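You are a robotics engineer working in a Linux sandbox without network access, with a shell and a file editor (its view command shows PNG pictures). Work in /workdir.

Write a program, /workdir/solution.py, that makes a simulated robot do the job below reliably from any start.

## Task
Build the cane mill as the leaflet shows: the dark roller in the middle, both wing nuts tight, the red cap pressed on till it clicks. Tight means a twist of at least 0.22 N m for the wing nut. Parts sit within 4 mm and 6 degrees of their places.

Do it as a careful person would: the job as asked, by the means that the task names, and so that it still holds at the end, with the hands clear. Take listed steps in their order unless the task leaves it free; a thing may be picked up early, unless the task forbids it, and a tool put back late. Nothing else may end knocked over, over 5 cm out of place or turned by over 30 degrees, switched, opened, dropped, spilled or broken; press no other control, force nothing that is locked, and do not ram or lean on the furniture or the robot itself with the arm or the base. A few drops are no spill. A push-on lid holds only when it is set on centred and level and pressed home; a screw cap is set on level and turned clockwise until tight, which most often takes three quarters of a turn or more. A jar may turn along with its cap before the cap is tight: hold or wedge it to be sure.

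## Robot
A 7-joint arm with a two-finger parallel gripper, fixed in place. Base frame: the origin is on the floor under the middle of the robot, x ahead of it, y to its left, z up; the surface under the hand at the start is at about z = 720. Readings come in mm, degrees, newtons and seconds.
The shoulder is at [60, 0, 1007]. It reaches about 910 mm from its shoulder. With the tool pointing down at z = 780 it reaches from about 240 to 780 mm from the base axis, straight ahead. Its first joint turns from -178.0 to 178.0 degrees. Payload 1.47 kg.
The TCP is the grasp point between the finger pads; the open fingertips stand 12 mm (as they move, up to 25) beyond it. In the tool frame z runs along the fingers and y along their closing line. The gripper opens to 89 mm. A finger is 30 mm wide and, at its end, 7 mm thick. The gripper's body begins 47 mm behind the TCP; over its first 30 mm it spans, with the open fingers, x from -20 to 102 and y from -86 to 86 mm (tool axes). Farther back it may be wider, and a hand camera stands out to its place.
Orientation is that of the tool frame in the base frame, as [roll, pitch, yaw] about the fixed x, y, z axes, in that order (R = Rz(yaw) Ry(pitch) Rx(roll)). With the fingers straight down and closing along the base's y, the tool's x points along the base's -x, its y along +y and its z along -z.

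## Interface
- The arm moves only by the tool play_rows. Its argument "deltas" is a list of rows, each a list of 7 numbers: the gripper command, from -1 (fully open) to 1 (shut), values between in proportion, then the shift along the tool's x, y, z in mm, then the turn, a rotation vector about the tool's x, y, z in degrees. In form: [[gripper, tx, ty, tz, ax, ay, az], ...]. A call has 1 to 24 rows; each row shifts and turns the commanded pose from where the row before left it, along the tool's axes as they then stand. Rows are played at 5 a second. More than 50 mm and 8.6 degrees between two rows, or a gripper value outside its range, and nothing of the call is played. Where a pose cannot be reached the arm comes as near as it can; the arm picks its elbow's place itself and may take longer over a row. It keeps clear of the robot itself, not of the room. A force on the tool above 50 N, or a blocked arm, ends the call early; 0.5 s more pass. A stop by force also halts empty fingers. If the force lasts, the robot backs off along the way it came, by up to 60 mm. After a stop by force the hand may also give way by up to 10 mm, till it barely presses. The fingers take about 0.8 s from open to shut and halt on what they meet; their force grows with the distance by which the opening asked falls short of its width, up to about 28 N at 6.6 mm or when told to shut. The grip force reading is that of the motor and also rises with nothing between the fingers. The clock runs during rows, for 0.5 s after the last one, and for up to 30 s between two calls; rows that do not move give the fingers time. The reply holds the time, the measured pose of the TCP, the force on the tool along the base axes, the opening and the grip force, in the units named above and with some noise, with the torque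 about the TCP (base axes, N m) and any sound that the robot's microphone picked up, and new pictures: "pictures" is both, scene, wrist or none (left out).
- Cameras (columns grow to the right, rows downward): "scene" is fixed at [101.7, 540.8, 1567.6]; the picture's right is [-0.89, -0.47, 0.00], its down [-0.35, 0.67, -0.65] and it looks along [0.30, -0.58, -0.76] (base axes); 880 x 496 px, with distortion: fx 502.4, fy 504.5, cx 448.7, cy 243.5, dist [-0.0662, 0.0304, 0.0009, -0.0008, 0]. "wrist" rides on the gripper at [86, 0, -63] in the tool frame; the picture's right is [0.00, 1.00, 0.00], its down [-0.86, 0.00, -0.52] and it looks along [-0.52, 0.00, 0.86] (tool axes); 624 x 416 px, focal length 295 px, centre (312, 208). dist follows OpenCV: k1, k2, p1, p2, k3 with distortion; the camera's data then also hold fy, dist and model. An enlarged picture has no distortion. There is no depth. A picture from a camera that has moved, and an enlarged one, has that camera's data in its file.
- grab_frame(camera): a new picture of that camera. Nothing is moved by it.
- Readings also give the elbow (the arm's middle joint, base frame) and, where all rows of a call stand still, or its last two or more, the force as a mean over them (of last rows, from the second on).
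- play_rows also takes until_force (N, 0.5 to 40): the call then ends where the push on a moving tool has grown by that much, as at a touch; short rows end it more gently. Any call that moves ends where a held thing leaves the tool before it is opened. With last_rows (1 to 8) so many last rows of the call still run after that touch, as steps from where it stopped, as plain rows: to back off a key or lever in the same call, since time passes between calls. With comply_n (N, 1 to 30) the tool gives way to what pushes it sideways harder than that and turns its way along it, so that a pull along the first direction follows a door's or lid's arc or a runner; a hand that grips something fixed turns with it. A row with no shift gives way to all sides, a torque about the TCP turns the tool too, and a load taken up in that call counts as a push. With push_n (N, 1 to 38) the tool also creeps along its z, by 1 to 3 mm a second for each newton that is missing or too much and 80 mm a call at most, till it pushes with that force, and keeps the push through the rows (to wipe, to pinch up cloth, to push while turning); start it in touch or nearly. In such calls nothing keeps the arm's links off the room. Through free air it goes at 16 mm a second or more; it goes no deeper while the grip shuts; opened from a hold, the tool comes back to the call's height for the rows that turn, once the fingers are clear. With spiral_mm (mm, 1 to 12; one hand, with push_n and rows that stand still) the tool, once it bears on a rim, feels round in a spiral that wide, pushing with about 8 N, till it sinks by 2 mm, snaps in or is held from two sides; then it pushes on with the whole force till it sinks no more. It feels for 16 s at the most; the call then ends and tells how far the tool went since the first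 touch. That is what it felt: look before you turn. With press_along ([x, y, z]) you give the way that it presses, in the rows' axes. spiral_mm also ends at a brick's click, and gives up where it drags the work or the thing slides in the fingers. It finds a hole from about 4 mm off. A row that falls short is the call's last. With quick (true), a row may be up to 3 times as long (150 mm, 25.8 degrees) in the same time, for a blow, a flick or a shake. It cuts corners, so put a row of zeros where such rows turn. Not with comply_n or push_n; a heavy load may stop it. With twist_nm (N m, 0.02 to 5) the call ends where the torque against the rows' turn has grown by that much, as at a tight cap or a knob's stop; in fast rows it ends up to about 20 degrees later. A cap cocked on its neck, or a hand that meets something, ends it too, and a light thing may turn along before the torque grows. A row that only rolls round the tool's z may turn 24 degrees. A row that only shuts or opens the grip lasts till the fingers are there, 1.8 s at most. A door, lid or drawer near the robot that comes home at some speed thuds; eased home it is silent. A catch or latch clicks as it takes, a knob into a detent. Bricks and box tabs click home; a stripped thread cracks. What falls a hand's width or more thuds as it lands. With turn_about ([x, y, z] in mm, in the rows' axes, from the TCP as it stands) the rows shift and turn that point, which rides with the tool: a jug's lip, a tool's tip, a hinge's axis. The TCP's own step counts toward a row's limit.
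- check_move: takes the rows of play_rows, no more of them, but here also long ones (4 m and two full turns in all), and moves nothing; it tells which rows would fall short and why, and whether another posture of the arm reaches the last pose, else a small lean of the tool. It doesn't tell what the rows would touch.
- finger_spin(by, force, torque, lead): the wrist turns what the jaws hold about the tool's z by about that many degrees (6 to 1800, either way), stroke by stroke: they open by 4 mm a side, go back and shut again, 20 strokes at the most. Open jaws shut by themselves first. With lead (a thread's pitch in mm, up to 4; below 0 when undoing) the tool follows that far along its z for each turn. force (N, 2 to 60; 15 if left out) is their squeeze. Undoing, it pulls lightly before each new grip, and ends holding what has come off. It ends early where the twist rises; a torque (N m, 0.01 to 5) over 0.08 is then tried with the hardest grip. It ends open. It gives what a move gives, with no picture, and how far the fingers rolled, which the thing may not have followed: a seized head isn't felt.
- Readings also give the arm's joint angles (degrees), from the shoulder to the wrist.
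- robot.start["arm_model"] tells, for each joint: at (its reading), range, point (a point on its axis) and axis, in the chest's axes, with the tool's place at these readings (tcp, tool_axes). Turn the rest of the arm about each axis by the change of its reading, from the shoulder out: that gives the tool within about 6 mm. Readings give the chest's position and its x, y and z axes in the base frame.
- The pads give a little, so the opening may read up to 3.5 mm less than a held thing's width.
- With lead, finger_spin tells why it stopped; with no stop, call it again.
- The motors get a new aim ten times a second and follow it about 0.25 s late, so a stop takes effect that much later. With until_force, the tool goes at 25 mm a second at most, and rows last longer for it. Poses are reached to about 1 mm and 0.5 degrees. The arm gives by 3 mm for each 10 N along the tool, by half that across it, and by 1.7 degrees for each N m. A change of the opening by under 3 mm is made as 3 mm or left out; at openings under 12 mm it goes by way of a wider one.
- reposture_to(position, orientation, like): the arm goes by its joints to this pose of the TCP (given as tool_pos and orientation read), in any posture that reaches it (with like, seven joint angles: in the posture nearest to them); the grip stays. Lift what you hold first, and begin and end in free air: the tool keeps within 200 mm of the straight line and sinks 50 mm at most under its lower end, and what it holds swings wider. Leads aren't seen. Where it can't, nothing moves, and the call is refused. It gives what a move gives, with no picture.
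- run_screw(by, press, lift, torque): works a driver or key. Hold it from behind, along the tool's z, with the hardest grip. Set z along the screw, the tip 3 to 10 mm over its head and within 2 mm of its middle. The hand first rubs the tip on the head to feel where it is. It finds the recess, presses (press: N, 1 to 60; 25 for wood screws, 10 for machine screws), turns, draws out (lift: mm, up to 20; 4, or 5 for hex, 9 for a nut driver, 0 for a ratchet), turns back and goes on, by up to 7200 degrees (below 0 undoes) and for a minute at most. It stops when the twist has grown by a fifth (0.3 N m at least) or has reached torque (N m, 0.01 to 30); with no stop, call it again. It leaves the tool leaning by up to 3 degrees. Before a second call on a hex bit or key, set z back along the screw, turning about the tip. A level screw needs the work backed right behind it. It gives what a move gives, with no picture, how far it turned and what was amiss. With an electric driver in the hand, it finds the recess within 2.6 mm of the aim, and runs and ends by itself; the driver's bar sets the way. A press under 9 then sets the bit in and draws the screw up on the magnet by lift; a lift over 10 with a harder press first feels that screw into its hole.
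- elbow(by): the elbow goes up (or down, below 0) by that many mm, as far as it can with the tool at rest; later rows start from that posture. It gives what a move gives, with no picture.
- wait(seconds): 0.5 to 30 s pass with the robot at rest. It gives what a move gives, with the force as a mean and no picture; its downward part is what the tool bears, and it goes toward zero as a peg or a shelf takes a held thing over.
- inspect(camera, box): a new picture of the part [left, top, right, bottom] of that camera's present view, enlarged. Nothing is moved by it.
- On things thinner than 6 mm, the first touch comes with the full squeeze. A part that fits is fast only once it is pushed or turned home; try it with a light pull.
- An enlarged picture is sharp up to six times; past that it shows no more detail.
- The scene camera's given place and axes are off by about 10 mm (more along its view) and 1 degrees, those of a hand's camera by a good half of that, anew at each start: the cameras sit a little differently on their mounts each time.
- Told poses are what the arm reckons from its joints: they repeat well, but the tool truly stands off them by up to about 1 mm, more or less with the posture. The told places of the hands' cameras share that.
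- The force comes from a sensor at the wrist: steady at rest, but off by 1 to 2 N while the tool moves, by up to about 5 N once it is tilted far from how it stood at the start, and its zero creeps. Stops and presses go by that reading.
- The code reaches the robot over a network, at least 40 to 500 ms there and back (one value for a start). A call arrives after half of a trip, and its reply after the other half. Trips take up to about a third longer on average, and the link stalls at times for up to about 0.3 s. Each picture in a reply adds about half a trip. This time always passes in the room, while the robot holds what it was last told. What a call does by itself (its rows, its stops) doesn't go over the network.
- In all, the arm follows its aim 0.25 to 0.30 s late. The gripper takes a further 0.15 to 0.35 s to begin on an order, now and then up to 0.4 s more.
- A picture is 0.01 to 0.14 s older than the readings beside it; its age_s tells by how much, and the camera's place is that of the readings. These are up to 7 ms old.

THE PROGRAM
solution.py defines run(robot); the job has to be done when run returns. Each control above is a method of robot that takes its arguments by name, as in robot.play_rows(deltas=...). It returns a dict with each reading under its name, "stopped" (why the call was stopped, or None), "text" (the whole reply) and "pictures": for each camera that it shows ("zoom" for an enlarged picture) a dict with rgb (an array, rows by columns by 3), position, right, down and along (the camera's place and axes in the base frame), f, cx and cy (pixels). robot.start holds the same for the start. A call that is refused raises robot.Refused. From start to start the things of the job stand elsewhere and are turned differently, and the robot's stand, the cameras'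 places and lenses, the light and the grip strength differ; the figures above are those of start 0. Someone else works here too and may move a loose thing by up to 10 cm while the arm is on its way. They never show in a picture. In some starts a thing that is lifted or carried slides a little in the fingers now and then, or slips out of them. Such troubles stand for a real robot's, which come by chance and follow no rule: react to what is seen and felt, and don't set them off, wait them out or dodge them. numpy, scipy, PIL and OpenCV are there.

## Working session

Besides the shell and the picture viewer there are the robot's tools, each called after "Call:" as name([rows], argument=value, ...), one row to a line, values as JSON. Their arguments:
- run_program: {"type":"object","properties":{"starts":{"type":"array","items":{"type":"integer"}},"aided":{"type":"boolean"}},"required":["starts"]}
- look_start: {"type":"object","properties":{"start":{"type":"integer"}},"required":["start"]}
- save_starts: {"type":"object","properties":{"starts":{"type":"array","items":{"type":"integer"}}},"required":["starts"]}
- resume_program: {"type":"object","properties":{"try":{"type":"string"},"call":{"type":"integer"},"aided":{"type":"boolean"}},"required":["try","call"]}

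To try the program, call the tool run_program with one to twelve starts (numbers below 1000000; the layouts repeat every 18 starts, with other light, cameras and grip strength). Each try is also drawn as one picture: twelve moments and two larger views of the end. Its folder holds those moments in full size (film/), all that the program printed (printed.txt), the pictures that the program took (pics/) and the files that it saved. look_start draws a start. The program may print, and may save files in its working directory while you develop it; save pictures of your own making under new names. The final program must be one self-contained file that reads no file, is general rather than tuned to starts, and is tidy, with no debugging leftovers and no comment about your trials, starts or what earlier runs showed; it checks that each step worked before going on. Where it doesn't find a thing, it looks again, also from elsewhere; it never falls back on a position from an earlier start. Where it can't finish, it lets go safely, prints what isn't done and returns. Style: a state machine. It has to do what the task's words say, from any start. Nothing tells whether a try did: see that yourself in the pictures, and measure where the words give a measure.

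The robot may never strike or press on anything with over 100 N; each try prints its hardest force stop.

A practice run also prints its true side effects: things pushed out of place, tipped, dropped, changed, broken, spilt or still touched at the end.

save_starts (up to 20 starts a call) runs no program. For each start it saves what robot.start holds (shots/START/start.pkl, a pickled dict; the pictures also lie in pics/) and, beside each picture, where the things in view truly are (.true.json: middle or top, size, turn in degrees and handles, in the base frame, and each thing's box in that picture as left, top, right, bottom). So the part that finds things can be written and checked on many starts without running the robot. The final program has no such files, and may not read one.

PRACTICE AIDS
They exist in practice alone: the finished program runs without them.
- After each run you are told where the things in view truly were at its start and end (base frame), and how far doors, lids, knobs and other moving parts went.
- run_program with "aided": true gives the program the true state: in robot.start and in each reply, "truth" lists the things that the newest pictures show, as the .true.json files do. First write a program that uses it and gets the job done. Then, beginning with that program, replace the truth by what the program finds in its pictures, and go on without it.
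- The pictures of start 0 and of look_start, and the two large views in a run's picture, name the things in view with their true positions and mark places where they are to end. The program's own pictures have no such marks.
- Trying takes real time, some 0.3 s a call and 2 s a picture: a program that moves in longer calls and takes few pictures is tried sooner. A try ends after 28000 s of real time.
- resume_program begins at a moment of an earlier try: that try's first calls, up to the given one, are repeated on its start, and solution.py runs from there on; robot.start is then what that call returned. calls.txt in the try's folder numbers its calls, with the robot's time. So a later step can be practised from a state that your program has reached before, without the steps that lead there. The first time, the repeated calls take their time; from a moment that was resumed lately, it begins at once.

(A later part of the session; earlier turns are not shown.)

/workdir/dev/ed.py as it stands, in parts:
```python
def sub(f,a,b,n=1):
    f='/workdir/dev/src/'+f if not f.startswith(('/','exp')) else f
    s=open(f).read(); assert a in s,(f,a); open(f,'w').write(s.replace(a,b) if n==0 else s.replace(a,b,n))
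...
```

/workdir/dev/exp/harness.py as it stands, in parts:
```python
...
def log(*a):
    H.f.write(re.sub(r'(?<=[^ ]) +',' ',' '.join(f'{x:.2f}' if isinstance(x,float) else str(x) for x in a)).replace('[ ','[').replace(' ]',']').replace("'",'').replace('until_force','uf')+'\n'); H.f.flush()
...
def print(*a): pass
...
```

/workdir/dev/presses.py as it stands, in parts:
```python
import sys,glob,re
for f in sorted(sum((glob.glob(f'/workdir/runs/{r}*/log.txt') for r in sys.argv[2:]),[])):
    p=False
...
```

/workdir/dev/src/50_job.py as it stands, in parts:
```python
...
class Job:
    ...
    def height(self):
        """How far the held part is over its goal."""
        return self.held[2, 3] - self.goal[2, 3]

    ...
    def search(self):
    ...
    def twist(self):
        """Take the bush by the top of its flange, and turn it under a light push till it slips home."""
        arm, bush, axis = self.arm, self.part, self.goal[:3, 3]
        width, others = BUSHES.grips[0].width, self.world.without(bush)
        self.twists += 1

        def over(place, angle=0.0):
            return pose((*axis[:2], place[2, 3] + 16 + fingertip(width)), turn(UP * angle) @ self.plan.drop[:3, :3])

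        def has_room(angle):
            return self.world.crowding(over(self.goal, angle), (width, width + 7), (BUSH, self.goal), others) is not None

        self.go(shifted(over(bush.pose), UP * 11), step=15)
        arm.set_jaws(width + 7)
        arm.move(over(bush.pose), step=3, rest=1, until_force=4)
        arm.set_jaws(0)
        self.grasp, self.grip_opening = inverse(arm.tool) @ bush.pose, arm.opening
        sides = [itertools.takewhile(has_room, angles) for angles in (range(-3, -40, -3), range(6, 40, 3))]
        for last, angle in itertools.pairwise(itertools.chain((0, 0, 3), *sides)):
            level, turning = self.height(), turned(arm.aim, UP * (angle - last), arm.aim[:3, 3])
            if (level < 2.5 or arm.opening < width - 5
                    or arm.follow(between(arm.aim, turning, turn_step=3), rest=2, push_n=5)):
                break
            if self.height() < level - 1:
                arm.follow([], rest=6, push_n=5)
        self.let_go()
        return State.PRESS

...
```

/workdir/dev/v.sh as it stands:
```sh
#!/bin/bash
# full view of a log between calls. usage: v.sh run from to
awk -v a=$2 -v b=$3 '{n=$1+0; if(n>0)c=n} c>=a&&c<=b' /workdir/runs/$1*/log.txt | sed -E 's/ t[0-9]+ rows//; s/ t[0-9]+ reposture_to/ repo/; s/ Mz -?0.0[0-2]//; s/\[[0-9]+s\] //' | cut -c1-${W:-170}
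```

```bash
cd /workdir/dev; W=230 ./v.sh 041_start104 176 198
```

```text
  176 3r z0 -> at [531. -80.4 792.9] e[-0.1 0.3 -0.4] F [0.1 -0.3 0.] w 39.10 
176 PRESS right lower bush
  177 1r z-13 -> at [530.8 -80.7 806.8] e[-0.3 -0. 0.1] F [-0.1 -0.3 0.1] w 39.10 
  178 3r z0 -> at [531. -80.5 806.9] e[-0.1 0.2 0.2] F [-0. -0.3 0.] w 18.00 
  179 8r z11 {uf: 3} -> at [531.6 -80.3 800.9] F [0. -0.6 0.6] w 18.00 @5: touch
179 TWIST right lower bush
  180 1r z-3 -> at [531.3 -80. 803.9] e[0.2 0.7 -0.6] F [0.3 -0.4 -0.1] w 18.00 
  181 3r z0 -> at [531.3 -80.2 804.] e[0.2 0.5 -0.5] F [0.4 -0.4 -0.1] w 39.10 
  182 5r z11 {uf: 4} -> at [531.6 -80.2 793.1] e[0.5 0.5 -0.4] F [-0.1 -0.2 0.1] w 39.10 
  183 3r z0 -> at [531.3 -80.6 793.2] e[0.2 0.1 -0.3] F [-0.6 -0.7 0.3] Mz 0.10 w 31.90 
  184 3r z0 -> at [531.3 -80.5 793.2] e[0.2 0.2 -0.3] F [-0.3 -0.4 0.2] w 39.10 
184 PRESS right lower bush
  185 1r z-13 -> at [530.8 -80.5 806.2] e[-0.3 0.2 -0.7] F [0.3 -0.1 -0.2] w 39.10 
  186 3r z0 -> at [530.9 -80.5 806.2] e[-0.2 0.2 -0.7] F [0.3 -0.2 -0.1] w 18.00 
  187 8r z11 {uf: 3} -> at [531. -80.5 800.6] F [0. -0.5 0.6] w 18.00 @5: touch
  188 10r z0 {push_n: 12, comply_n: 2} -> at [531.4 -80.1 800.4] F [-1.9 0.1 11.2] w 18.00 
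  189 10r z0 {push_n: 19, comply_n: 2} -> at [530.3 -79.8 798.5] F [-3.1 0.6 19.6] w 18.00 stops so far: 1, the hardest at 52 N | @6: the force on the tool passed its limit at 52 N (the readings are from after the stop)
  190 8r z-25 -> at [530.6 -79.4 823.4] e[0.3 0.4 -0.2] F [0.1 -0.2 -0.1] w 18.00 stops so far: 1, the hardest at 52 N
190 CHECK right lower bush
  191 7r z-146 -> at [530.5 -79.7 969.5] e[0.2 0.1 0.4] F [0.2 -0.3 -0.4] w 18.00 stops so far: 1, the hardest at 52 N
  193 4r z0 -> at [488. -121.8 969.3] e[0.1 0.5 -0.1] F [-0.2 -0.6 -0.3] w 18.00 stops so far: 1, the hardest at 52 N
  194 fit bush s 0.84 d(tool) [0.7 -0.7 -1.1] rot [0.8 -1. -0.3]
194 CHOOSE middle roller
  plan dark roller [657.8 108.1 798.]@0 build=True g0 hc0.0 c0.0 lean 0/0 spin 2/-4 to [531.1 -29.6 886.2]
194 LOCATE middle roller
  195 3r z0 -> at [488.1 -121.8 969.4] e[0.2 0.5 -0.] F [0.3 -0.5 -0.] w 88.80 stops so far: 1, the hardest at 52 N
  196 repo -> at [619.1 142.5 964.7] F [0.4 -0.2 -0.1] w 88.80 stops so far: 1, the hardest at 52 N
  198 review dark0.87 rack0.93 bush0.94 moved []
```

```bash
cd /workdir/dev; cat src/30_vision.py src/35_finding.py
```

```text
# --------------------------------------------------------------------------------------
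# Pictures, and the fitting of shapes to their edges
# --------------------------------------------------------------------------------------

EDGE_STEP = 0.025       # slope of the tones per pixel that counts as half an edge
BLURS = (1, 2, 3, 4, 5, 6, 8, 10, 13, 17, 22)


def sample(image, uv):
    """Bilinear samples of an image at pixel places uv (..., 2)."""
    flat = uv.reshape(-1, 2).astype(np.float32)
    padded = np.resize(flat, (-(-len(flat) // 512) * 512, 2)).reshape(-1, 512, 2)
    values = cv2.remap(image, padded, None, cv2.INTER_LINEAR, borderMode=cv2.BORDER_REPLICATE)
    return values.reshape(padded.shape[0] * 512, -1)[:len(flat)].reshape(*uv.shape[:-1], -1)


class View:
    """A picture of the hand's camera, with the pose of the tool that took it."""

    def __init__(self, picture, hand_eye, opening):
        self.rgb = np.asarray(picture["rgb"])
        self.f = picture["f"]
        self.centre = np.array([picture["cx"], picture["cy"]]) - 0.5
        axes = np.c_[picture["right"], picture["down"], picture["along"]]
        told = pose(picture["position"], Rotation.from_matrix(axes).as_matrix())
        self.tool = told @ inverse(NOMINAL_HAND_EYE)
        self.hand_eye, self.opening = hand_eye, opening

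    @property
    def tones(self):
        """Lightness and two hues, on a scale of ratios."""
        r, g, b = cv2.split(np.log(cv2.GaussianBlur(self.rgb.astype(np.float32), (0, 0), 0.9) + 14.0))
        return cv2.merge([(r + g + b) / 3, 1.5 * (r - g), 1.2 * (g - b)])

    @property
    def camera(self):
        return self.tool @ self.hand_eye

    def pixels(self, in_camera):
        return self.centre + self.f * in_camera[..., :2] / np.maximum(in_camera[..., 2:], 1.0)

    def project(self, points):
        return self.pixels(apply(inverse(self.camera), points))

    def contains(self, uv, border=3):
        height, width = self.rgb.shape[:2]
        return np.all((uv > border) & (uv < (width - border, height - border)), axis=-1)

    def scale(self, point):
        """Pixels per mm at a point."""
        return self.f / max(apply(inverse(self.camera), point)[2], 30.0)

    def on_level(self, uv, z):
        """Where the rays through these pixels meet the level z."""
        rays = np.c_[(np.atleast_2d(uv) - self.centre) / self.f, np.ones(len(np.atleast_2d(uv)))]
        rays, eye = rays @ self.camera[:3, :3].T, self.camera[:3, 3]
        return eye + rays * ((z - eye[2]) / np.minimum(rays[:, 2:], -1e-3))

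    def silhouette(self, shape, T, paint=None):
        """The pixels that a shape covers, or those of its solids that have this paint."""
        mask = np.zeros(self.rgb.shape[:2], np.uint8)
        for solid in shape.solids:
            if paint in (None, solid.paint):
                uv = np.clip(self.project(apply(T, solid.corners)), -20000, 20000)
                cv2.fillConvexPoly(mask, cv2.convexHull(np.round(uv).astype(np.int32)), 1)
        return mask

    def hidden(self, points, others):
        """Which points the fingers or the other things, as (shape, pose) pairs, hide."""
        hidden = np.zeros(len(points), bool)
        for shape, T in [(finger_shape(self.opening, 1.0), self.tool), *others]:
            back = inverse(T)
            hidden |= shape.hides(apply(back, points), apply(back, self.camera[:3, 3]))
        return hidden

    def outline(self, shape, T, others=(), most=500):
        """Points and directions (in the shape's frame) of its edges that this view shows."""
        edges = shape.edges[shape.seen_edges(apply(inverse(T), self.camera[:3, 3]))]
        edges = edges[self.contains(self.project(apply(T, edges[:, :3])))]
        edges = edges[np.linspace(0, len(edges) - 1, min(most, len(edges))).astype(int)]
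        edges = edges[~self.hidden(apply(T, edges[:, :3]), others)]
        return edges[:, :3], edges[:, 3:6]

    def shows(self, shape, T, others=()):
        """The share of a shape that is in the picture and not hidden by something else."""
        points = apply(T, shape.samples[::max(1, len(shape.samples) // 40)])
        return float(np.mean(self.contains(self.project(points)) & ~self.hidden(points, others)))

    def normals(self, in_camera, directions):
        along = self.pixels(in_camera + 0.1 * directions) - self.pixels(in_camera)
        return unit(along)[..., ::-1] * (1, -1)

    def ridges(self, blur):
        """For eight directions, how much each pixel looks like an edge across it (0 to 255)."""
        gx, gy = (cv2.Sobel(self.tones, -1, *d, scale=1 / 8) for d in ((1, 0), (0, 1)))
        xx, xy, yy = (gx * gx).sum(2), (gx * gy).sum(2), (gy * gy).sum(2)
        power = np.hypot(xx - yy, 2 * xy)
        strength, direction = power / (power + EDGE_STEP ** 2), np.arctan2(2 * xy, xx - yy)
        grow = cv2.getStructuringElement(cv2.MORPH_ELLIPSE, (blur | 1, blur | 1))
        layers = [np.uint8(255 * strength * np.maximum(np.cos(direction - k * np.pi / 4), 0) ** 2)
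                  for k in range(8)]
        return np.array([cv2.GaussianBlur(cv2.dilate(m, grow), (0, 0), blur / 2) for m in layers])

    def edge_scores(self, points, directions, poses, blur):
        """For each pose, how well the outline lies on edges of the picture (0 to 1).

        Edges that only slide along themselves from pose to pose tell nothing, and count for little.
        """
        T = (inverse(self.camera) @ poses).astype(np.float32)
        R = T[:, :3, :3].transpose(0, 2, 1)
        at = points.astype(np.float32) @ R + T[:, None, :3, 3]
        uv, n = self.pixels(at), self.normals(at, directions.astype(np.float32) @ R)
        layer = np.round(np.arctan2(n[..., 1], n[..., 0]) * 8 / np.pi).astype(int) % 8
        inside = self.contains(uv, 1)
        u, v = np.moveaxis(np.round(uv * inside[..., None]).astype(int), -1, 0)
        telling = np.minimum(np.sum((uv - uv.mean(0)) * n, -1).std(0) / blur, 1) + 0.05
        ridges = self.ridges(min(BLURS, key=lambda b: abs(b - blur)))
        return np.where(inside, ridges[layer, v, u] / 255, 0.2) @ telling / telling.sum()

    def nearest_edges(self, uv, n, reach):
        """Along each normal: the offset of the likeliest edge, and its strength (0 to 1)."""
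        steps = np.arange(-int(2 * reach + 3), int(2 * reach + 3) + 1)
        line = uv[:, None] + n[:, None] * steps[:, None]
        side = (n[:, ::-1] * (1.5, -1.5))[:, None]
        tones = sum(sample(self.tones, line + k * side) for k in (-1, 0, 1)) / 3
        slope = np.linalg.norm(tones[:, 2:] - tones[:, :-2], axis=2) / 2
        before, here, after = slope[:, :-2], slope[:, 1:-1], slope[:, 2:]
        peak = (here >= before) & (here > after)
        offset = steps[2:-2] + 0.5 * (before - after) / np.minimum(before - 2 * here + after, -1e-6)
        strength = peak * here ** 2 / (here ** 2 + EDGE_STEP ** 2)
        best = np.argmax(strength * here ** 0.25 * np.exp(-0.5 * (offset / reach) ** 2), axis=1)
        pick = np.arange(len(uv)), best
        return np.where(peak[pick], offset[pick], 0.0), strength[pick]


def settle_on_edges(sightings, spread, reach):
    """Find the unknowns that lay outlines on the pictures' edges.

    A sighting is (view, points, directions, place), where place(unknowns) gives the pose of
    the outline in the camera. The unknowns are expected within spread of zero, and the
    outlines within reach (mm) of their edges. Returns the unknowns and, for each sighting,
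    the share of its outline that lies on an edge.
    """
    spread = np.asarray(spread, float)
    unknowns, nudges = np.zeros(len(spread)), np.eye(len(spread)) * 0.01
    for now in np.r_[np.geomspace(max(reach, 0.3), 0.3, 6), 0.3, 0.3]:
        H, g, support = np.diag(spread ** -2), -unknowns / spread ** 2, []
        for view, points, directions, place in sightings:
            if len(points) < 5:
                support.append(0.0)
                continue
            T = place(unknowns)
            at = apply(T, points)
            uv, n = view.pixels(at), view.normals(at, directions @ T[:3, :3].T)
            scale = view.f / np.median(at[:, 2])
            width = max(now * scale, 1.2)
            offset, strength = view.nearest_edges(uv, n, width)
            J = np.array([np.sum((view.pixels(apply(place(unknowns + d), points)) - uv) * n, 1)
                          for d in nudges]).T / 0.01
            weight = strength / (1 + (offset / width) ** 2) ** 2
            weight *= min(1.0, 150 / len(points)) / width ** 2
            H, g = H + J.T @ (J * weight[:, None]), g + J.T @ (weight * offset)
            support.append(float(np.mean(strength * (np.abs(offset) < 1.5 * width))))
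        unknowns = unknowns + np.linalg.solve(H, g)
    return unknowns, support


def nudged(T, axes, about, six):
    """T shifted (mm) and turned (degrees) along the given axes, about a point."""
    return shifted(turned(T, axes @ six[3:], about), axes @ six[:3])


def fit_pose(views, shape, T, spread, others=(), reach=1.5, axes=np.eye(3), about=None):
    """Refine a pose; spread holds how far it may shift and turn along the axes."""
    free = np.flatnonzero(spread)
    about = apply(T, shape.middle) if about is None else about
    spreads = np.asarray(spread, float)[free]

    def moved(unknowns):
        return nudged(T, axes, about, np.eye(6)[:, free] @ unknowns)

    sightings = [(v, *v.outline(shape, T, others), lambda u, back=inverse(v.camera): back @ moved(u))
                 for v in views]
    unknowns, support = settle_on_edges(sightings, spreads, reach)
    counts = [len(s[1]) for s in sightings]
    return moved(unknowns), float(np.dot(support, counts) / max(sum(counts), 1))


def best_of(views, shape, T, poses, step, others=(), doubts=0.0):
    """Of poses near T that are a step (mm) apart: the best edge score less its doubt, and that pose."""
    total, count = np.zeros(len(poses)), 0
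    for view in views:
        points, directions = view.outline(shape, T, others, most=200)
        if len(points) > 10:
            blur = step * view.scale(apply(T, shape.middle))
            total += len(points) * view.edge_scores(points, directions, np.asarray(poses), blur)
            count += len(points)
    scores = total / max(count, 1) - doubts
    return (scores.max(), poses[scores.argmax()]) if count else (0.0, T)


def search_pose(views, shape, T, span, step, turns=(0.0,), others=(), axis=UP):
    """The best pose on a level grid round T, turned about an axis by one of some angles."""
    ticks = np.arange(-np.ceil(span / step), np.ceil(span / step) + 1) * step
    shifts = np.array([(x, y, 0) for x in ticks for y in ticks if np.hypot(x, y) <= span + step])
    found = []
    for angle in turns:
        start = turned(T, axis * angle, apply(T, shape.middle))
        poses = np.repeat(start[None], len(shifts), 0)
        poses[:, :3, 3] += shifts
        found.append(best_of(views, shape, start, poses, step, others))
    return max(found, key=lambda f: f[0])[1]


# --------------------------------------------------------------------------------------
# Finding things: colours suggest places, edges confirm them
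# --------------------------------------------------------------------------------------

# Ranges of lightness, warmth and greenness, measured from those of the table.
PAINTS = {
    "table": ((-0.9, 0.4), (-0.09, 0.13), (-0.045, 0.06)),
    "red": ((-1.7, 0.3), (0.55, 2.5), (-2.5, -0.55)),
    "plate": ((-1.5, -0.2), (0.28, 0.8), (-0.55, -0.1)),
    "yellow": ((-1.4, 0.3), (0.1, 0.5), (0.48, 2.5)),
    "brass": ((-1.3, 0.4), (0.1, 0.5), (0.11, 0.5)),
    "wood": ((-0.68, 0.3), (0.14, 0.42), (-0.1, 0.11)),
    "dark": ((-1.5, -0.5), (0.04, 0.32), (-0.17, 0.05)),
    "black": ((-2.5, -0.5), (-0.22, 0.04), (-0.2, 0.0)),
    "steel": ((-0.85, 0.8), (-0.17, 0.2), (-0.3, -0.05)),
    "paper": ((-0.9, 0.6), (-0.15, 0.15), (-0.3, -0.045)),
}
ALIKE = {"wood": ("dark", "brass"), "yellow": ("brass", "wood"), "brass": ("wood", "dark"),
         "black": ("steel",), "steel": ("black",), "plate": ("dark",), "paper": tuple(PAINTS)}
SOFTNESS = (0.06, 0.015, 0.012)
CELL = 4.0
MAP_X, MAP_Y = np.arange(140.0, 920.0, CELL), np.arange(-760.0, 760.0, CELL)
SEARCH_RADIUS = 130.0


def bits(*paints):
    return np.uint16(sum(1 << k for k, paint in enumerate(PAINTS) if paint in paints))


def colours(view):
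    light, warmth, green_over_blue = cv2.split(view.tones)
    return cv2.merge([light, warmth, green_over_blue - warmth])


def warp_to_map(view, image, z):
    """A picture as it falls on the map's cells at the level z."""
    cells = np.array([[CELL, 0, MAP_X[0]], [0, CELL, MAP_Y[0]], [0, 0, z], [0, 0, 1]])
    lens = np.array([[view.f, 0, view.centre[0]], [0, view.f, view.centre[1]], [0, 0, 1]])
    return cv2.warpPerspective(image, lens @ (inverse(view.camera) @ cells)[:3],
                               (len(MAP_X), len(MAP_Y)), flags=cv2.INTER_LINEAR | cv2.WARP_INVERSE_MAP)


def cells_near(point, radius):
    return np.hypot(*np.meshgrid(MAP_X - point[0], MAP_Y - point[1])) < radius


def cells_in(outline):
    corners = np.round((outline[:, :2] - (MAP_X[0], MAP_Y[0])) / CELL).astype(np.int32)
    return cv2.fillConvexPoly(np.zeros((len(MAP_Y), len(MAP_X)), np.uint8), corners, 1) > 0


def table_hue(views):
    """The commonest hue in the middle of the workplace."""
    x, y = np.meshgrid(MAP_X, MAP_Y)
    middle = (np.abs(x - 480) < 170) & (np.abs(y) < 400)
    tones = np.vstack([warp_to_map(v, colours(v), TABLE)[middle] for v in views])
    return np.median(tones[tones[:, 0] > np.median(tones[tones[:, 0] > 3, 0]), 1:], axis=0)


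def best_views(views, shape, T, others=(), most=4, least=0.0):
    """The views that show most of a shape, the sharper ones first."""
    shown = np.array([v.shows(shape, T, others) for v in views])
    usable = np.flatnonzero(shown > max(0.6 * shown.max(), least))
    ranks = [-shown[i] - 0.05 * views[i].scale(T[:3, 3]) for i in usable]
    return [views[i] for i in usable[np.argsort(ranks)][:most]]


class Finder:
    """Looks for things in a set of views; what it knows already is left out of the search."""

    def __init__(self, views, hue, known=(), table=None, mistaken=()):
        self.views, self.known, self.maps = views, [], {}
        self.mistaken = mistaken        # earlier finds that a closer look did not bear out
        self.paints = [self._paints(v, hue) for v in views]
        self.explained = [v.silhouette(finger_shape(v.opening, 4.0), v.tool) * bits(*PAINTS) for v in views]
        self.doubtful = []      # things that were nearly found
        self.table = self._table_outline() if table is None else table
        self.on_table = ndimage.binary_erosion(cells_in(self.table), iterations=4)
        for thing in known:
            self.explain(thing)

    @staticmethod
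    def _paints(view, hue):
        """For each paint, how well each pixel fits it (0 to 255), judged by the table round it."""
< truncated lines 301-324 >
...'s own paints, and those that may be taken for them, out of the search."""
        self.known.append(thing)
        if thing.kind is SHEET:
            self.on_table &= ~cells_in(apply(thing.pose, np.c_[rect(20, 400, -235, 235), np.zeros(4)]))
        for view, explained in zip(self.views, self.explained):
            for own in {s.paint for s in thing.kind.shape.solids}:
                covered = cv2.dilate(view.silhouette(*thing.body, own), np.ones((5, 5), np.uint8))
                explained |= covered * bits(own, *ALIKE.get(own, ()))
        self.maps.clear()

    def level(self, paint, z, blobs=False):
        """For each cell at the level z, the share of the views in which it has this paint.

        With blobs, whatever is wider than a part is left out.
        """
        if (paint, z) not in self.maps:
            free = (np.uint8(explained & bits(paint) == 0) for explained in self.explained)
            total = sum(warp_to_map(v, cv2.merge([p[paint] * f, 255 * f]), z) / np.float32(255)
                        for v, p, f in zip(self.views, self.paints, free))
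            self.maps[paint, z] = total[..., 0] / (total[..., 1] + 0.15)
        share = self.maps[paint, z]
        return cv2.morphologyEx(share, cv2.MORPH_TOPHAT, np.ones((17, 17))) if blobs else share

    def colour_scores(self, kind, R, yaws):
        """How well level cuts through a resting thing match the colours, by yaw and cell."""
        shape = kind.shape
        T, reach = resting(shape, R), int(shape.radius / CELL) + 4
        ticks = np.arange(-reach, reach + 1) * CELL
        grid = np.stack(np.meshgrid(ticks, ticks), -1).reshape(-1, 2)
        scores, weight = np.zeros((len(yaws), len(MAP_Y), len(MAP_X)), np.float32), 0
        for z in [z for z in TABLE + np.array([3, 10, 20, 36, 55, 75]) if z < heights((shape, T))[1]]:
            points = apply(inverse(T), np.c_[grid, np.full(len(grid), z)])
            away = shape.distance(points).reshape(len(ticks), -1)
            rim = (away > 3) & (away < 10)
            for paint in {s.paint for s in shape.solids}:
                cut = Shape([s for s in shape.solids if s.paint == paint]).distance(points, holes=True)
                cut = cut.reshape(away.shape) < 0.5
                if cut.any():
                    kernel = np.float32(cut - 0.6 * rim * cut.sum() / rim.sum())
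                    share = self.level(paint, z, blobs=kind in (NUTS, STRAINERS))
                    for score, yaw in zip(scores, yaws):
                        spin = cv2.getRotationMatrix2D((reach, reach), -yaw, 1)
                        score += cv2.filter2D(share, -1, cv2.warpAffine(kernel, spin, kernel.shape))
                    weight += cut.sum()
        return scores / weight

    def guesses(self, kind, rests, region, most):
        """Likely poses on the table, as (colour score, pose), in groups that share a place."""
        options = []
        for R in rests:
            period = kind.period if abs(R[2, 2]) > 0.99 else 360
            yaws = np.arange(0, period if period > 90 else 1, max(7.5, 600 / kind.shape.radius))
            if kind is MILL:        # its spout faces the robot
                yaws = np.arange(-40.0, 41.0, 4.0)
            scores = self.colour_scores(kind, R, yaws) * region
            options.append((R, scores.max(0), yaws[scores.argmax(0)]))
        best, groups = np.max([o[1] for o in options], axis=0), []
        while len(groups) < most and best.max() > 0.1:
            peak = np.unravel_index(best.argmax(), best.shape)
            near = cells_near((MAP_X[peak[1]], MAP_Y[peak[0]]), max(24.0, 0.5 * kind.shape.radius))
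            group = []
            for R, scores, yaws in options:
                row, column = cell = np.unravel_index((scores * near).argmax(), best.shape)
                if scores[cell] > 0.65 * best[peak]:
                    T = resting(kind.shape, turn(UP * yaws[cell]) @ R, MAP_X[column], MAP_Y[row])
                    group.append((float(scores[cell]), T))
                scores[near] = 0
            groups.append(group)
            best[near] = 0
        return groups

    def blobs(self, kind, region, most):
        """The middles of the clearest blobs of a kind's paint, at any height."""
        levels = TABLE + np.arange(3.0, 200.0, 6.0)
        volume = np.array([self.level(kind.paint, z, blobs=True) ** 2 for z in levels])
        volume = ndimage.gaussian_filter(volume, 1.5, mode="nearest") * region
        found = []
        while len(found) < most and volume.max() > 0.06:
            level, row, column = np.unravel_index(volume.argmax(), volume.shape)
            point = np.array([MAP_X[column], MAP_Y[row], levels[level]])
            free = min([point[2] - TABLE] + [t.kind.shape.nearest(apply(inverse(t.pose), [point]), 99)
                                             for t in self.known])
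            if -3 < free < kind.shape.radius:
                found.append(point)
                volume[:, cells_near(point, 40)] = 0
            volume[max(level - 4, 0):level + 5, cells_near(point, 24)] = 0
        return found

    def fitness(self, kind, views, poses, blur):
        """For poses turned any way: how well a sketch of the thing lies on edges, round its paint."""
        directions, sketches = kind.shape.sketches
        inner, total = Shape([s for s in kind.shape.solids if s.paint == kind.paint]).filling[:30], 0
        R, origins = poses[:, :3, :3], poses[:, :3, 3]
        for view in views:
            eyes = np.einsum("nji,nj->ni", R, view.camera[:3, 3] - origins) - kind.shape.middle
            sketch = sketches[directions.query(unit(eyes))[1]]
            total += view.edge_scores(sketch[..., :3], sketch[..., 3:], poses, blur * view.scale(origins[0]))
            uv = view.project(inner @ R.transpose(0, 2, 1) + origins[:, None])
            total += sample(self.paints[self.views.index(view)][kind.paint], uv).mean((1, 2)) / 500
        return total

    def anyhow(self, kind, point):
        """Likely poses for a thing near a point, which may lie on or lean against something else."""
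        shape, dice = kind.shape, np.random.default_rng(0)
        views = best_views(self.views, shape, pose(point - shape.middle), [t.body for t in self.known], 3)
        if len(views) < 2:
            return []
        R = Rotation.random(2000, random_state=dice).as_matrix()
        middles = point + dice.normal(size=(len(R), 3)) * shape.radius / 4
        for blur, keep in ((5, 2000), (5, 1000), (4, 500), (4, 300), (3, 200), (3, 120), (2, 80), (2, 50), (2, 16)):
            step = dice.normal(size=(len(R), 8 + 3000 // len(R), 6)) * blur * 0.7
            step[:, 0] = 0
            poses = np.tile(np.eye(4), (*step.shape[:2], 1, 1))
            swing = turn(step[..., 3:].reshape(-1, 3) * 60 / shape.radius).reshape(*step.shape[:2], 3, 3)
            poses[..., :3, :3] = swing @ R[:, None]
            poses[..., :3, 3] = middles[:, None] + step[..., :3] - poses[..., :3, :3] @ shape.middle
            scores = self.fitness(kind, views, poses.reshape(-1, 4, 4), blur).reshape(step.shape[:2])
            best = poses[np.arange(len(R)), scores.argmax(1)][np.argsort(-scores.max(1))[:keep]]
            R, middles = best[:, :3, :3], best[:, :3, :3] @ shape.middle + best[:, :3, 3]
        return [(1.0, turned(T, T[:3, 0] * 180, middle) if kind.reversible and T[2, 2] < 0 else T)
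                for T, middle in zip(best, middles)]

    def confirm(self, kind, T, views, on_table):
        """Lay a guess on the edges. Returns the pose and the share of its outline that is there."""
        shape, others = kind.shape, [t.body for t in self.known]
        support = 0.0
        if on_table:
            if abs(T[2, 2]) > 0.99 and kind.period in (0, 90):
                yaws = np.arange(0, max(kind.period, 1), 7.5)
            else:
                yaws = np.linspace(-1, 1, 7) * max(4.0, 500 / shape.radius)
            span = max(10.0, shape.radius / 10)
            T = search_pose(views, shape, T, span, span / 5, yaws, others)
            T, support = fit_pose(views, shape, T, (3, 3, 0, 0, 0, 4), others, reach=span / 5)
        if kind.grips:      # a loose part may lean on something
            free, free_support = fit_pose(views, shape, T, (3, 3, 4, 5, 5, 4), others, reach=3.5)
            if free_support > support + 0.05 and self.borne((shape, free)):
                return free, free_support - 0.03
        return T, support

    def borne(self, body):
        """Whether a body rests on the table or on something known."""
        low = heights(body)[0] - TABLE
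        return abs(low) < 3 or low > 0 and any(gap(body, t.body, 3) < 3 for t in self.known)

    def clashes(self, thing):
        """Whether a thing would lie in one that is known."""
        points = apply(thing.pose, thing.kind.shape.filling)
        return any(np.mean(t.kind.shape.distance(apply(inverse(t.pose), points), holes=True) < -1) > 0.06
                   or t.kind is thing.kind and np.linalg.norm(t.middle - thing.middle) < 18
                   for t in self.known)

    def rate(self, kind, group, on_table=True):
        """Score the guesses for one place; the one that accounts for more edges counts for more."""
        others = [t.body for t in self.known]
        views = best_views(self.views, kind.shape, group[0][1], others) if group else []
        if not views:
            return []
        fits = [self.confirm(kind, T, views, on_table) for _, T in group]
        edges = np.array([1 + sum(len(v.outline(kind.shape, T, others, 5000)[0]) for v in views) for T, _ in fits])
        return [(0.45 + (support - 0.45) * share + min(colour - 0.3, 0)
                 + 0.03 * (abs(T[2, 2] - kind.rests[0][2, 2]) < 0.05), Thing(kind, T))
                for (colour, _), (T, support), share in zip(group, fits, edges / edges.max())]

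    def slots(self, kind):
        """The places that the rack and the holder offer, where the colour maps show little."""
        offers = {(BLOCK, STRAINERS): [(0, 0, 4.6)]}
        offers[STAND, KINGS] = offers[STAND, PALES] = [(0, y, 6.5) for y in RACK_HOLES]
        return [t.pose @ pose(at) for t in self.known for at in offers.get((t.kind, kind), ())]

    def paint_share(self, kind, T):
        """How much of a thing's main solid shows its paint; bare steel mirrors what is round it."""
        masks = [v.silhouette(Shape(kind.shape.solids[:1]), T) > 0 for v in self.views]
        shown = np.concatenate([p[kind.paint][m] for p, m in zip(self.paints, masks)])
        return 1.0 if kind.paint == "steel" else float(shown.sum() / 255 / max(len(shown), 1))

    def find(self, kind, count, rests, near=None, seats=(), least=0.2):
        """Up to so many things of a kind, which are known from then on.

        Near a given point, things are also looked for that do not lie on the table.
        Seats are poses off the table that are likely for other reasons.
        """
        region = self.on_table if near is None else self.on_table & cells_near(near, SEARCH_RADIUS)
        seats = [[(self.paint_share(kind, T), T)] for T in [*seats, *self.slots(kind)]
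                 if (region & cells_near(T[:2, 3], 20)).any()]
        groups, ranked, sure = seats + self.guesses(kind, rests, region, count + 9), [], 0
        for group in sorted(groups, key=lambda g: -max(colour for colour, _ in g)):
            if sure < count:
                bonus = 0.1 * any(group is seat for seat in seats)
                rated = [(score + bonus, thing) for score, thing in self.rate(kind, group)]
                ranked += [r for r in rated if not self.clashes(r[1])]
                sure += any(r[0] > 0.77 and r in ranked for r in rated)
        if sure < count and near is not None and kind.grips:
            for point in self.blobs(kind, region, 2):
                ranked += self.rate(kind, self.anyhow(kind, point), on_table=False)
        ranked = [(score - 0.08 * sum(t.kind is kind and np.linalg.norm(t.middle - thing.middle) < 10
                                      for t in self.mistaken), thing) for score, thing in ranked]
        found, ranked = [], sorted(ranked, key=lambda r: -r[0])
        for score, thing in ranked:
            if len(found) < count and score > least and not self.clashes(thing):
                found.append(thing)
                self.explain(thing)
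        if 0 < len(found) < count:      # what has been found may have outshone the rest
            found += self.find(kind, count - len(found), rests, near, least=least)
        if not found:
            self.doubtful += [t for score, t in ranked if score > 0.45]
        return found


def find_leaflet(views, mill):
    """The leaflet leans on its stand somewhere behind the mill."""
    T = search_pose(views, LEAFLET, mill.pose @ pose((170, 0, 0)), 140, 8, (-12, -8, -4, 0, 4, 8, 12))
    T = search_pose(views, LEAFLET, T, 16, 3, (-3, -2, -1, 0, 1, 2, 3))
    return Thing(SHEET, fit_pose(views, LEAFLET, T, (4, 4, 0, 0, 0, 2), reach=4)[0])


def calibrate(views, mill):
    """How the camera really sits on the hand and where the mill is, from close views of its base.

    Returns the camera's pose on the hand, the mill's pose and how much of its outline is there.
    """
    spread = np.array([6, 6, 6, 0.7, 0.7, 0.7, 10, 10, 1])

    def poses(unknowns):
        return (nudged(hand_eye, np.eye(3), hand_eye[:3, 3], unknowns[:6]),
                nudged(mill, np.eye(3), mill[:3, 3], np.r_[unknowns[6:8], 0, 0, 0, unknowns[8]]))

    def in_camera(unknowns, view):
        camera, base = poses(unknowns)
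        return inverse(view.tool @ camera) @ base

    def misfit(unknowns):
        errors = [(v.pixels(apply(in_camera(unknowns, v), marks)) - uv).ravel() / v.scale(mill[:3, 3])
                  for v, uv in zip(views, seen)]
        return np.concatenate([*errors, unknowns / spread])

    hand_eye, marks = views[0].hand_eye, np.c_[rect(-30, 30, -70, 70), np.full(4, 40)]
    for span, lifts in ((26, range(-24, 25, 8)), (10, range(-8, 9, 4))):
        seen = []
        for view in views:      # each view for itself first: the told camera may be far off
            view.hand_eye, ray = hand_eye, unit(view.camera[:3, 3] - mill[:3, 3])
            starts = [search_pose([view], BASE, shifted(mill, ray * lift), span, 2, (-2, 0, 2))
                      for lift in lifts]
            T = best_of([view], BASE, mill, starts, 2)[1]
            T, _ = fit_pose([view], BASE, T, (3, 3, 5, 0.5, 0.5, 1), reach=3)
            seen.append(view.project(apply(T, marks)))
        hand_eye, mill = poses(least_squares(misfit, np.zeros(len(spread)), loss="cauchy").x)
    for reach in (2.0, 0.8):
        for view in views:
            view.hand_eye = hand_eye
        sightings = [(v, *v.outline(BASE, mill), functools.partial(in_camera, view=v)) for v in views]
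        unknowns, support = settle_on_edges(sightings, spread, reach)
        hand_eye, mill = poses(unknowns)
    return hand_eye, mill, float(np.mean(support))
```

```bash
cd /workdir/dev; grep -H "passed its limit" ../runs/0{2[0-9],3[0-9],4[0-9]}*/log.txt | sed 's#../runs/##; s#/log.txt##; s/stops so far[^|]*|//; s/(the readings.*//' | cut -c1-220; cat presses.py | head -40
```

```text
028_start62:  419 t996 rows 12r z0 {push_n: 26, comply_n: 2} -> at [479.9 120.3 885.] F [-4.5 -1.8 20.9] Mz 0.00 w 18.50  @6: the force on the tool passed its limit at 57 N 
029_start77:  133 t213 rows 10r z0 {push_n: 19, comply_n: 2} -> at [529.6 20.2 798.1] F [-1. -0.5 10.2] Mz 0.00 w 17.70  @4: the force on the tool passed its limit at 124 N 
041_start104:  189 t328 rows 10r z0 {push_n: 19, comply_n: 2} -> at [530.3 -79.8 798.5] F [-3.1 0.6 19.6] Mz 0.01 w 18.00  @6: the force on the tool passed its limit at 52 N 
import sys,glob,re
for f in sorted(sum((glob.glob(f'/workdir/runs/{r}*/log.txt') for r in sys.argv[2:]),[])):
    p=False
    for l in open(f):
        m=re.match(r'\d+ \[\d+s\] ([A-Z_]+) (.*)',l)
        if m:
            if p and re.search(sys.argv[1],s) and s.count('|')>=1: print(s)
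            p=m[1]=='PRESS'; s=f.split('/')[3][:3]+'/'+f.split('/')[3][9:]+' '+m[2][:18]+':'; z0=None; continue
        if not p or 'at [' not in l: continue
        z=float(re.search(r'at \[(\S+) (\S+) ([^\]]+)\]',l)[3]); F=re.search(r'F \[(\S+) (\S+) ([^\]]+)\]',l)[3]
        if 'uf: 3' in l: z0=z; s+=f' t{z}'
        elif 'push_n' in l or (z0 and 'rows 7r' in l):
            n=re.search(r'push_n: (\d+)',l)
            s+=f' | {n[1] if n else "r"}: {z-z0:.1f} F{F}'+(' STOP' if 'limit' in l else '')+(' CLICK' if re.search('click|snap',l) else '')
```

```bash
cd /workdir/dev; W=200 ./v.sh 041_start104 168 177; for r in ../runs/041*; do echo $r; awk '/\] PRESS/{p=$0} /push_n: [0-9]+, comply/{match($0,/push_n: [0-9]+/); print p, substr($0,RSTART,RLENGTH)}' $r/log.txt | sed -E 's/\[[0-9]+s\] PRESS//' | awk '{k=$1" "$2" "$3" "$4; if(k!=last){printf "%s%s:", (last?"; ":""), k; last=k} printf " %s",$NF} END{print ""}'; grep -c "\] TWIST" $r/log.txt; done
```

```text
  168 3r z0 -> at [531.4 -80.8 793.4] e[0.3 -0.1 0.2] F [0.3 -0.1 0.2] w 39.10 
168 PRESS right lower bush
  169 1r z-13 -> at [530.7 -80.6 806.4] e[-0.4 0.1 -0.2] F [0.2 -0.2 -0.1] w 39.10 
  170 3r z0 -> at [530.8 -80.7 806.5] e[-0.3 -0. -0.1] F [0.1 -0.2 -0.1] w 18.00 
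  171 8r z11 {uf: 3} -> at [531. -80.5 800.7] F [-0.3 -0.5 0.7] w 18.00 @6: touch
171 TWIST right lower bush
  172 1r z-4 -> at [531. -80.4 804.3] e[-0.1 0.3 0.] F [0.3 -0.1 -0.1] w 18.00 
  173 3r z0 -> at [531. -80.4 804.3] e[-0.1 0.3 0.] F [0.3 -0.2 -0.1] w 39.10 
  174 5r z11 {uf: 4} -> at [531.2 -80.3 792.8] e[0.1 0.4 -0.5] F [0.1 -0.2 0.] w 39.10 
  175 3r z0 -> at [531. -80.4 792.9] e[-0.1 0.3 -0.4] F [-0.2 -0.5 0.2] Mz -0.06 w 31.90 
  176 3r z0 -> at [531. -80.4 792.9] e[-0.1 0.3 -0.4] F [0.1 -0.3 0.] w 39.10 
176 PRESS right lower bush
  177 1r z-13 -> at [530.8 -80.7 806.8] e[-0.3 -0. 0.1] F [-0.1 -0.3 0.1] w 39.10 
../runs/041_start100
898 red cap push_n:: 12 19 25
4
../runs/041_start104
184 right lower bush: 12 19; 1028 red cap push_n:: 12 19
7
../runs/041_start90
851 red cap push_n:: 12 19 25
6
../runs/041_start91
820 red cap push_n:: 12 19
6
../runs/041_start97
838 red cap push_n:: 12 19 25
6
../runs/041_start99
930 red cap push_n:: 12 19
5
```

```bash
cd /workdir/dev; cat > twists.py <<'E'
import sys,glob,re
for f in sorted(sum((glob.glob(f'/workdir/runs/{r}*/log.txt') for r in sys.argv[1:]),[])):
    cur=None; s=''
    for l in open(f):
        m=re.match(r'(\d+) \[\d+s\] ([A-Z_]+) (.*)',l)
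        if m:
            st=m[2]
            if st in('CHECK','RECOVER') and s:
                print(s); s=''
            if st=='SEAT' and 'bush' in m[3]: s=f.split('/')[3][:3]+'/'+f.split('/')[3][9:]+' '+m[1]+' '+m[3][:3]+m[3].split()[1][:2]+':'; home=30.4 if 'lower' in m[3] else 117.5
            if s and st in('TWIST','PRESS'): s+=' '+st[0]
            cur=st; continue
        if not s: continue
        p=re.search(r'part \[(\S+) (\S+) ([^\]]+)\]',l); a=re.search(r'at \[(\S+) (\S+) ([^\]]+)\]',l)
        if cur=='TWIST' and p and 'push_n' in l: s+=f' {float(p[3])-home:.1f}'
        if cur=='PRESS' and a and ('uf: 3' in l or 'push_n' in l): s+=f' ({float(a[3])-720-home-23-25.1:.1f}{"!" if "limit" in l else ""})'
E
python twists.py 038 041 | grep " T" | cut -c1-170; python twists.py 038 041 | grep -v " T" | awk '{print $NF}' | tr -d '()' | sort -n | tr '\n' ' '; W=170 ./v.sh 041_start104 155 168
```

```text
038/79 135 midlo: T 10.5 10.1 9.5 9.1 8.8 8.5 8.1 7.8 7.6 7.3 7.0 3.0 1.1 P (-0.1)
038/79 201 leflo: P (7.3) T 7.1 6.8 0.5 -0.1 P (0.1)
038/79 239 riglo: T 12.4 12.2 10.6 10.4 10.1 9.7 9.4 9.1 8.5 3.6 0.2 P (0.1)
038/80 93 midlo: T 12.0 11.7 10.0 10.0 9.7 9.4 9.2 9.0 9.0 8.8 8.5 8.2 7.9 4.7 -0.2 P (-0.4)
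038/80 139 leflo: T 11.8 11.7 11.2 9.2 9.2 5.8 0.2 P (0.0)
038/80 177 riglo: T 12.0 11.7 9.0 7.3 3.8 0.0 P (-0.1)
038/80 348 midup: P (9.2) T 7.7 7.4 2.9 -0.1 P (-0.4)
038/80 408 lefup: T 11.4 7.7 0.5 P (0.0)
038/80 464 rigup: T 10.9 10.3 9.9 9.0 8.8 8.5 8.3 8.1 8.0 7.8 7.7 7.5 4.9 0.3 P (-0.3)
038/82 96 midlo: T P (-0.4)
038/82 127 leflo: T 11.9 11.7 11.0 6.3 0.0 P (-0.2)
038/82 163 riglo: T 11.7 11.4 10.2 10.2 10.1 9.9 9.6 9.2 9.0 8.7 8.5 8.3 6.5 6.5 6.3 6.1 6.1 P (9.5) T 9.5 9.5 9.3 9.1 8.7 8.6 8.4 8.3 8.2 8.0 7.9 6.6 6.6 6.5 6.2 6.4 P (
038/82 401 midup: T 11.6 11.4 10.7 9.9 8.5 8.5 5.7 -0.4 P (-0.4)
038/82 443 lefup: T 11.9 11.6 10.6 10.6 9.8 9.6 9.4 4.1 0.3 P (-0.6)
038/82 486 rigup: T 11.9 11.6 10.7 9.9 9.6 9.3 8.9 8.2 3.1 0.0 P (-0.4)
038/85 93 midlo: T 11.6 11.5 8.7 7.5 3.5 -0.1 P (-0.2)
038/85 130 leflo: T 11.4 11.3 11.0 6.1 -0.2 P (-0.2)
038/85 166 riglo: T 12.9 12.7 12.3 11.4 11.0 10.6 10.4 9.9 6.3 3.6 1.0 1.0 P (-0.3)
038/85 362 midup: T 11.9 9.5 9.3 8.6 8.3 8.1 7.8 7.7 7.5 7.4 7.2 7.1 6.9 3.2 0.0 P (-0.5)
038/85 411 lefup: P (10.9) T 10.9 10.5 8.5 8.4 7.5 7.4 7.2 7.1 7.0 7.0 6.8 6.7 6.5 6.4 -0.3 -0.6 P (-0.3)
038/86 93 midlo: T 12.5 12.4 12.1 11.3 10.8 10.4 10.1 6.5 0.5 P (0.3)
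038/86 133 leflo: T 12.0 11.3 10.2 10.2 10.0 9.4 9.1 8.9 7.3 7.3 7.0 6.6 6.3 6.0 0.5 0.3 P (0.0)
038/86 180 riglo: P (9.7) T 9.1 8.8 2.9 0.3 P (0.1)
038/86 374 midup: T 12.2 12.0 11.6 11.1 10.7 10.0 9.8 9.4 3.0 0.0 P (0.1)
038/86 418 lefup: T 11.5 11.0 8.9 8.5 7.5 7.3 7.2 7.0 6.9 6.7 6.5 6.3 6.1 5.9 0.2 0.1 P (0.1)
038/86 487 rigup: P (8.2) T 8.1 4.7 0.8 P (0.2)
041/100 116 leflo: T 11.3 10.7 10.2 10.0 9.8 9.6 9.3 8.0 8.0 7.9 7.7 7.5 7.3 2.4 -0.1 P (-0.5)
041/100 335 midup: T 11.6 11.4 10.7 9.9 5.9 -0.1 P (-0.5)
041/100 373 lefup: T 11.3 11.2 10.9 10.0 9.7 9.2 8.2 8.2 3.6 -0.8 P (-0.4)
041/100 415 rigup: T 11.2 10.7 10.2 9.3 9.0 8.7 8.5 8.3 8.2 7.9 7.7 7.5 3.9 0.4 P (-0.3)
041/104 90 midlo: T 12.6 12.4 10.3 10.3 9.5 9.0 8.3 8.0 4.8 0.4 P (0.0)
041/104 154 riglo: P (2.1) T P (2.2) T P (2.4) T P (2.1) (1.9) (0.0!)
041/104 331 midup: T 12.4 11.9 10.9 10.9 10.7 10.4 10.0 9.8 9.4 4.0 1.0 P (-0.1)
041/104 417 lefup: T 10.7 10.7 10.5 9.4 8.2 7.7 7.5 7.2 6.8 6.6 6.5 6.2 6.1 5.9 5.7 0.8 0.8 P (-0.1)
041/104 535 rigup: T 10.6 10.6 6.4 0.9 P (-0.2)
041/90 91 midlo: P (8.1) T P (-1.0)
041/90 124 leflo: T 11.7 11.3 10.4 10.1 9.9 9.7 9.2 4.7 -0.1 P (-0.9)
041/90 162 riglo: T 11.4 10.1 10.0 9.4 8.9 8.5 8.0 7.4 7.0 1.9 0.1 P (-0.8)
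041/90 347 midup: T 9.7 8.9 8.6 7.6 -0.1 -0.4 P (-0.8)
041/90 386 lefup: T 9.8 9.7 9.4 8.7 8.2 7.4 7.1 7.0 6.6 6.3 5.8 5.3 5.0 0.2 -0.3 P (-0.9)
041/90 433 rigup: T 11.4 10.3 10.2 9.0 9.0 8.5 8.0 7.6 3.4 -0.6 P (-0.9)
041/91 91 midlo: T 12.3 5.8 0.8 P (-0.5)
041/91 123 leflo: T 12.6 12.4 10.9 10.9 10.4 9.9 9.5 9.0 8.2 2.9 0.8 P (-0.5)
041/91 163 riglo: P (9.1) T 8.5 3.9 -0.3 P (-0.2)
041/91 342 midup: T 11.0 10.4 9.9 9.5 8.9 8.6 8.4 8.2 8.0 7.7 7.4 7.1 1.1 0.4 P (-0.5)
041/91 388 lefup: T 11.8 9.6 9.2 8.8 8.6 8.4 8.1 7.9 7.7 7.6 7.6 7.4 7.3 7.1 0.6 0.3 P (-0.4)
041/91 436 rigup: P (8.5) T 7.9 7.7 2.1 0.6 P (-0.5)
041/97 90 midlo: T 12.1 11.9 10.3 10.3 10.0 9.5 9.1 8.8 8.4 8.0 7.8 7.5 2.5 0.1 P (0.2)
041/97 134 leflo: T 12.0 11.8 11.6 11.0 10.2 9.7 9.4 8.2 8.2 8.0 7.8 7.5 7.3 1.8 0.1 P (0.1)
041/97 201 riglo: T 12.7 12.4 10.7 10.7 10.2 10.0 9.6 9.0 8.8 8.6 8.2 5.1 0.7 P (0.1)
041/97 388 midup: T 10.4 10.4 9.0 7.7 7.2 6.9 6.7 6.5 6.3 6.1 5.8 5.5 5.3 5.0 1.2 0.5 P (-0.1)
041/97 437 lefup: T 11.2 10.6 9.7 8.6 8.6 8.4 8.3 8.1 7.7 7.5 7.3 7.3 7.1 6.9 1.7 0.8 P (0.1)
041/97 485 rigup: T 10.1 10.1 9.7 8.9 8.0 2.1 0.1 P (0.1)
041/99 90 midlo: T 12.3 12.2 10.7 10.5 10.2 9.7 9.4 9.1 8.6 5.1 0.3 P (-0.1)
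041/99 177 riglo: P (9.0) T 7.9 7.7 3.5 0.4 P (-0.2)
041/99 362 midup: T 11.8 11.2 10.3 9.7 4.2 0.6 P (-0.6)
041/99 401 lefup: T 10.8 10.4 6.3 0.6 P (-0.1)
041/99 456 rigup: T 11.0 10.3 9.4 8.7 4.2 1.4 P (-0.4)
-0.5 -0.4 -0.4 -0.2 0.0 lefup: lefup: lefup: midup: rigup: 0.2   155 24r z-160 -> part [14.1 43.4 159.] yaw 154.0 tilt 0.1 e[-0.1 -0.4 -0.3] F [0.1 -0.2 -0.9] w 31.60 
  156 9r z91 -> part [-0.5 -50.8 67.6] yaw 135.3 tilt 0.1 e[-0.5 0.2 -0.3] F [0.5 -0.1 -1.1] w 31.60 
  157 fit bush s 0.90 d(tool) [0.5 -0.3 -1.3] rot [0.1 -0.6 0.1]
  158 1r z17 -> part [0.3 -51.1 51.5] yaw 135.1 tilt 0.2 e[0.3 -0.2 -0.3] F [0.1 -0.2 -0.7] w 31.60 
  159 7r z11 {uf: 6} -> part [-0.2 -51. 40.3] yaw 135.1 tilt 0.2 e[-0.1 -0.1 -0.1] F [0.2 -0.2 -0.7] w 31.60 
  160 3r z0 -> at [531.2 -80.8 790.5] e[-0.1 -0.1 -0.] F [0.1 -0.2 -0.2] w 38.90 
160 PRESS right lower bush
  161 2r z-24 -> at [531.1 -81. 814.] e[-0. -0.3 -0.3] F [0.2 -0.4 -0.4] w 38.90 
  162 3r z0 -> at [531. -80.9 813.8] e[-0.1 -0.2 -0.5] F [0.3 -0.3 -0.3] w 17.60 
  163 12r z19 {uf: 3} -> at [531.4 -80.8 800.6] F [0. -0.2 -0.1] w 17.60 @10: touch
163 TWIST right lower bush
  164 1r z-4 -> at [531.4 -80.5 804.] e[0.3 0.2 -0.2] F [0.2 -0.4 -0.1] w 17.60 
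  165 3r z0 -> at [531.4 -80.5 804.] e[0.3 0.2 -0.2] F [0.2 -0.3 -0.1] w 38.90 
  166 5r z11 {uf: 4} -> at [531.5 -80.7 793.3] e[0.4 -0. 0.1] F [0.3 -0.1 0.3] w 38.90 
  167 3r z0 -> at [531.4 -80.8 793.4] e[0.3 -0.1 0.2] F [0.1 -0.2 0.4] Mz -0.09 w 31.90 
  168 3r z0 -> at [531.4 -80.8 793.4] e[0.3 -0.1 0.2] F [0.3 -0.1 0.2] w 39.10 
168 PRESS right lower bush
```

```bash
cd /workdir/dev; cp -r src /tmp/src_v9; python - <<'E'
from ed import *
sub('50_job.py','''        sides = [itertools.takewhile(has_room, angles) for angles in (range(-3, -40, -3), range(6, 40, 3))]
''','''        sides = [itertools.takewhile(has_room, angles) for angles in (range(-3, -40, -3), range(6, 40, 3))]
        home = min(2.5, self.height() - 1)
''')
sub('50_job.py','if (level < 2.5 or arm.opening < width - 5','if (level < home or arm.opening < width - 5')
E
python build.py; python - <<'E'
import ast,re,collections
s=open('/workdir/solution.py').read(); t=ast.parse(s)
names=set()
for n in ast.walk(t):
    if isinstance(n,(ast.FunctionDef,ast.ClassDef)): names.add(n.name)
    if isinstance(n,ast.Name) and isinstance(n.ctx,ast.Store): names.add(n.id)
    if isinstance(n,ast.Attribute) and isinstance(n.ctx,ast.Store): names.add(n.attr)
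c=collections.Counter(re.findall(r'\w+',s))
print('once:',sorted(n for n in names if c[n]<2))
print('long:',[(i+1,len(l)) for i,l in enumerate(s.splitlines()) if len(l)>120])
# unused parameters / locals
for f in ast.walk(t):
    if isinstance(f,ast.FunctionDef):
        loads={n.id for n in ast.walk(f) if isinstance(n,ast.Name) and isinstance(n.ctx,ast.Load)}
        st={n.id for n in ast.walk(f) if isinstance(n,ast.Name) and isinstance(n.ctx,ast.Store)}|{a.arg for a in f.args.args}
        u=st-loads-{'_','self'}
        if u: print(f.name,u)
E
python -m pyflakes /workdir/solution.py 2>&1 | head; sed -n 80,112p src/35_finding.py; python --version
```

```text
2267 lines
once: ['check', 'choose', 'lay_down', 'locate', 'on_level', 'press', 'recover', 'set_down', 'survey', 'tighten']
long: [(2160, 121)]
explain {'explained'}
colour_scores {'score'}
python3.13: No module named pyflakes
            self.explain(thing)

    @staticmethod
    def _paints(view, hue):
        """For each paint, how well each pixel fits it (0 to 255), judged by the table round it."""
        coarse = colours(view)[4::8, 4::8]
        bare = np.all(np.abs(coarse[..., 1:] - hue) < (0.09, 0.035), axis=2)
        bare &= coarse[..., 0] > coarse[..., 0].mean() - 0.3
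        usual = np.array([np.median(coarse[bare, 0] if bare.any() else coarse[..., 0]), *hue], np.float32)
        near = cv2.GaussianBlur(np.float32(np.dstack([coarse - usual, bare]) * bare[..., None]),
                                (0, 0), view.f / 90)
        ground = cv2.resize(usual + near[..., :3] / (near[..., 3:] + 0.1), view.rgb.shape[1::-1])
        tones, shares = cv2.split(colours(view) - ground), {}
        for paint, ranges in PAINTS.items():
            inside = np.minimum.reduce([np.minimum(tone - low, high - tone) / soft
                                        for tone, (low, high), soft in zip(tones, ranges, SOFTNESS)])
            shares[paint] = np.uint8(255 * np.clip(0.5 + inside / 4, 0, 1))
        return shares

    def _table_outline(self):
        bare = cv2.morphologyEx(np.uint8(self.level("table", TABLE) > 0.5), cv2.MORPH_OPEN, np.ones((5, 5)))
        labels, count = ndimage.label(bare)
        if not count:
            raise Trouble("the table was not seen")
        cells = np.argwhere(labels == np.argmax(np.bincount(labels.ravel())[1:]) + 1)[:, ::-1]
        return cv2.boxPoints(cv2.minAreaRect(np.float32(cells))) * CELL + (MAP_X[0], MAP_Y[0])

    def explain(self, thing):
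        """Leave a thing's own paints, and those that may be taken for them, out of the search."""
        self.known.append(thing)
        if thing.kind is SHEET:
            self.on_table &= ~cells_in(apply(thing.pose, np.c_[rect(20, 400, -235, 235), np.zeros(4)]))
        for view, explained in zip(self.views, self.explained):
Python 3.13.15
```

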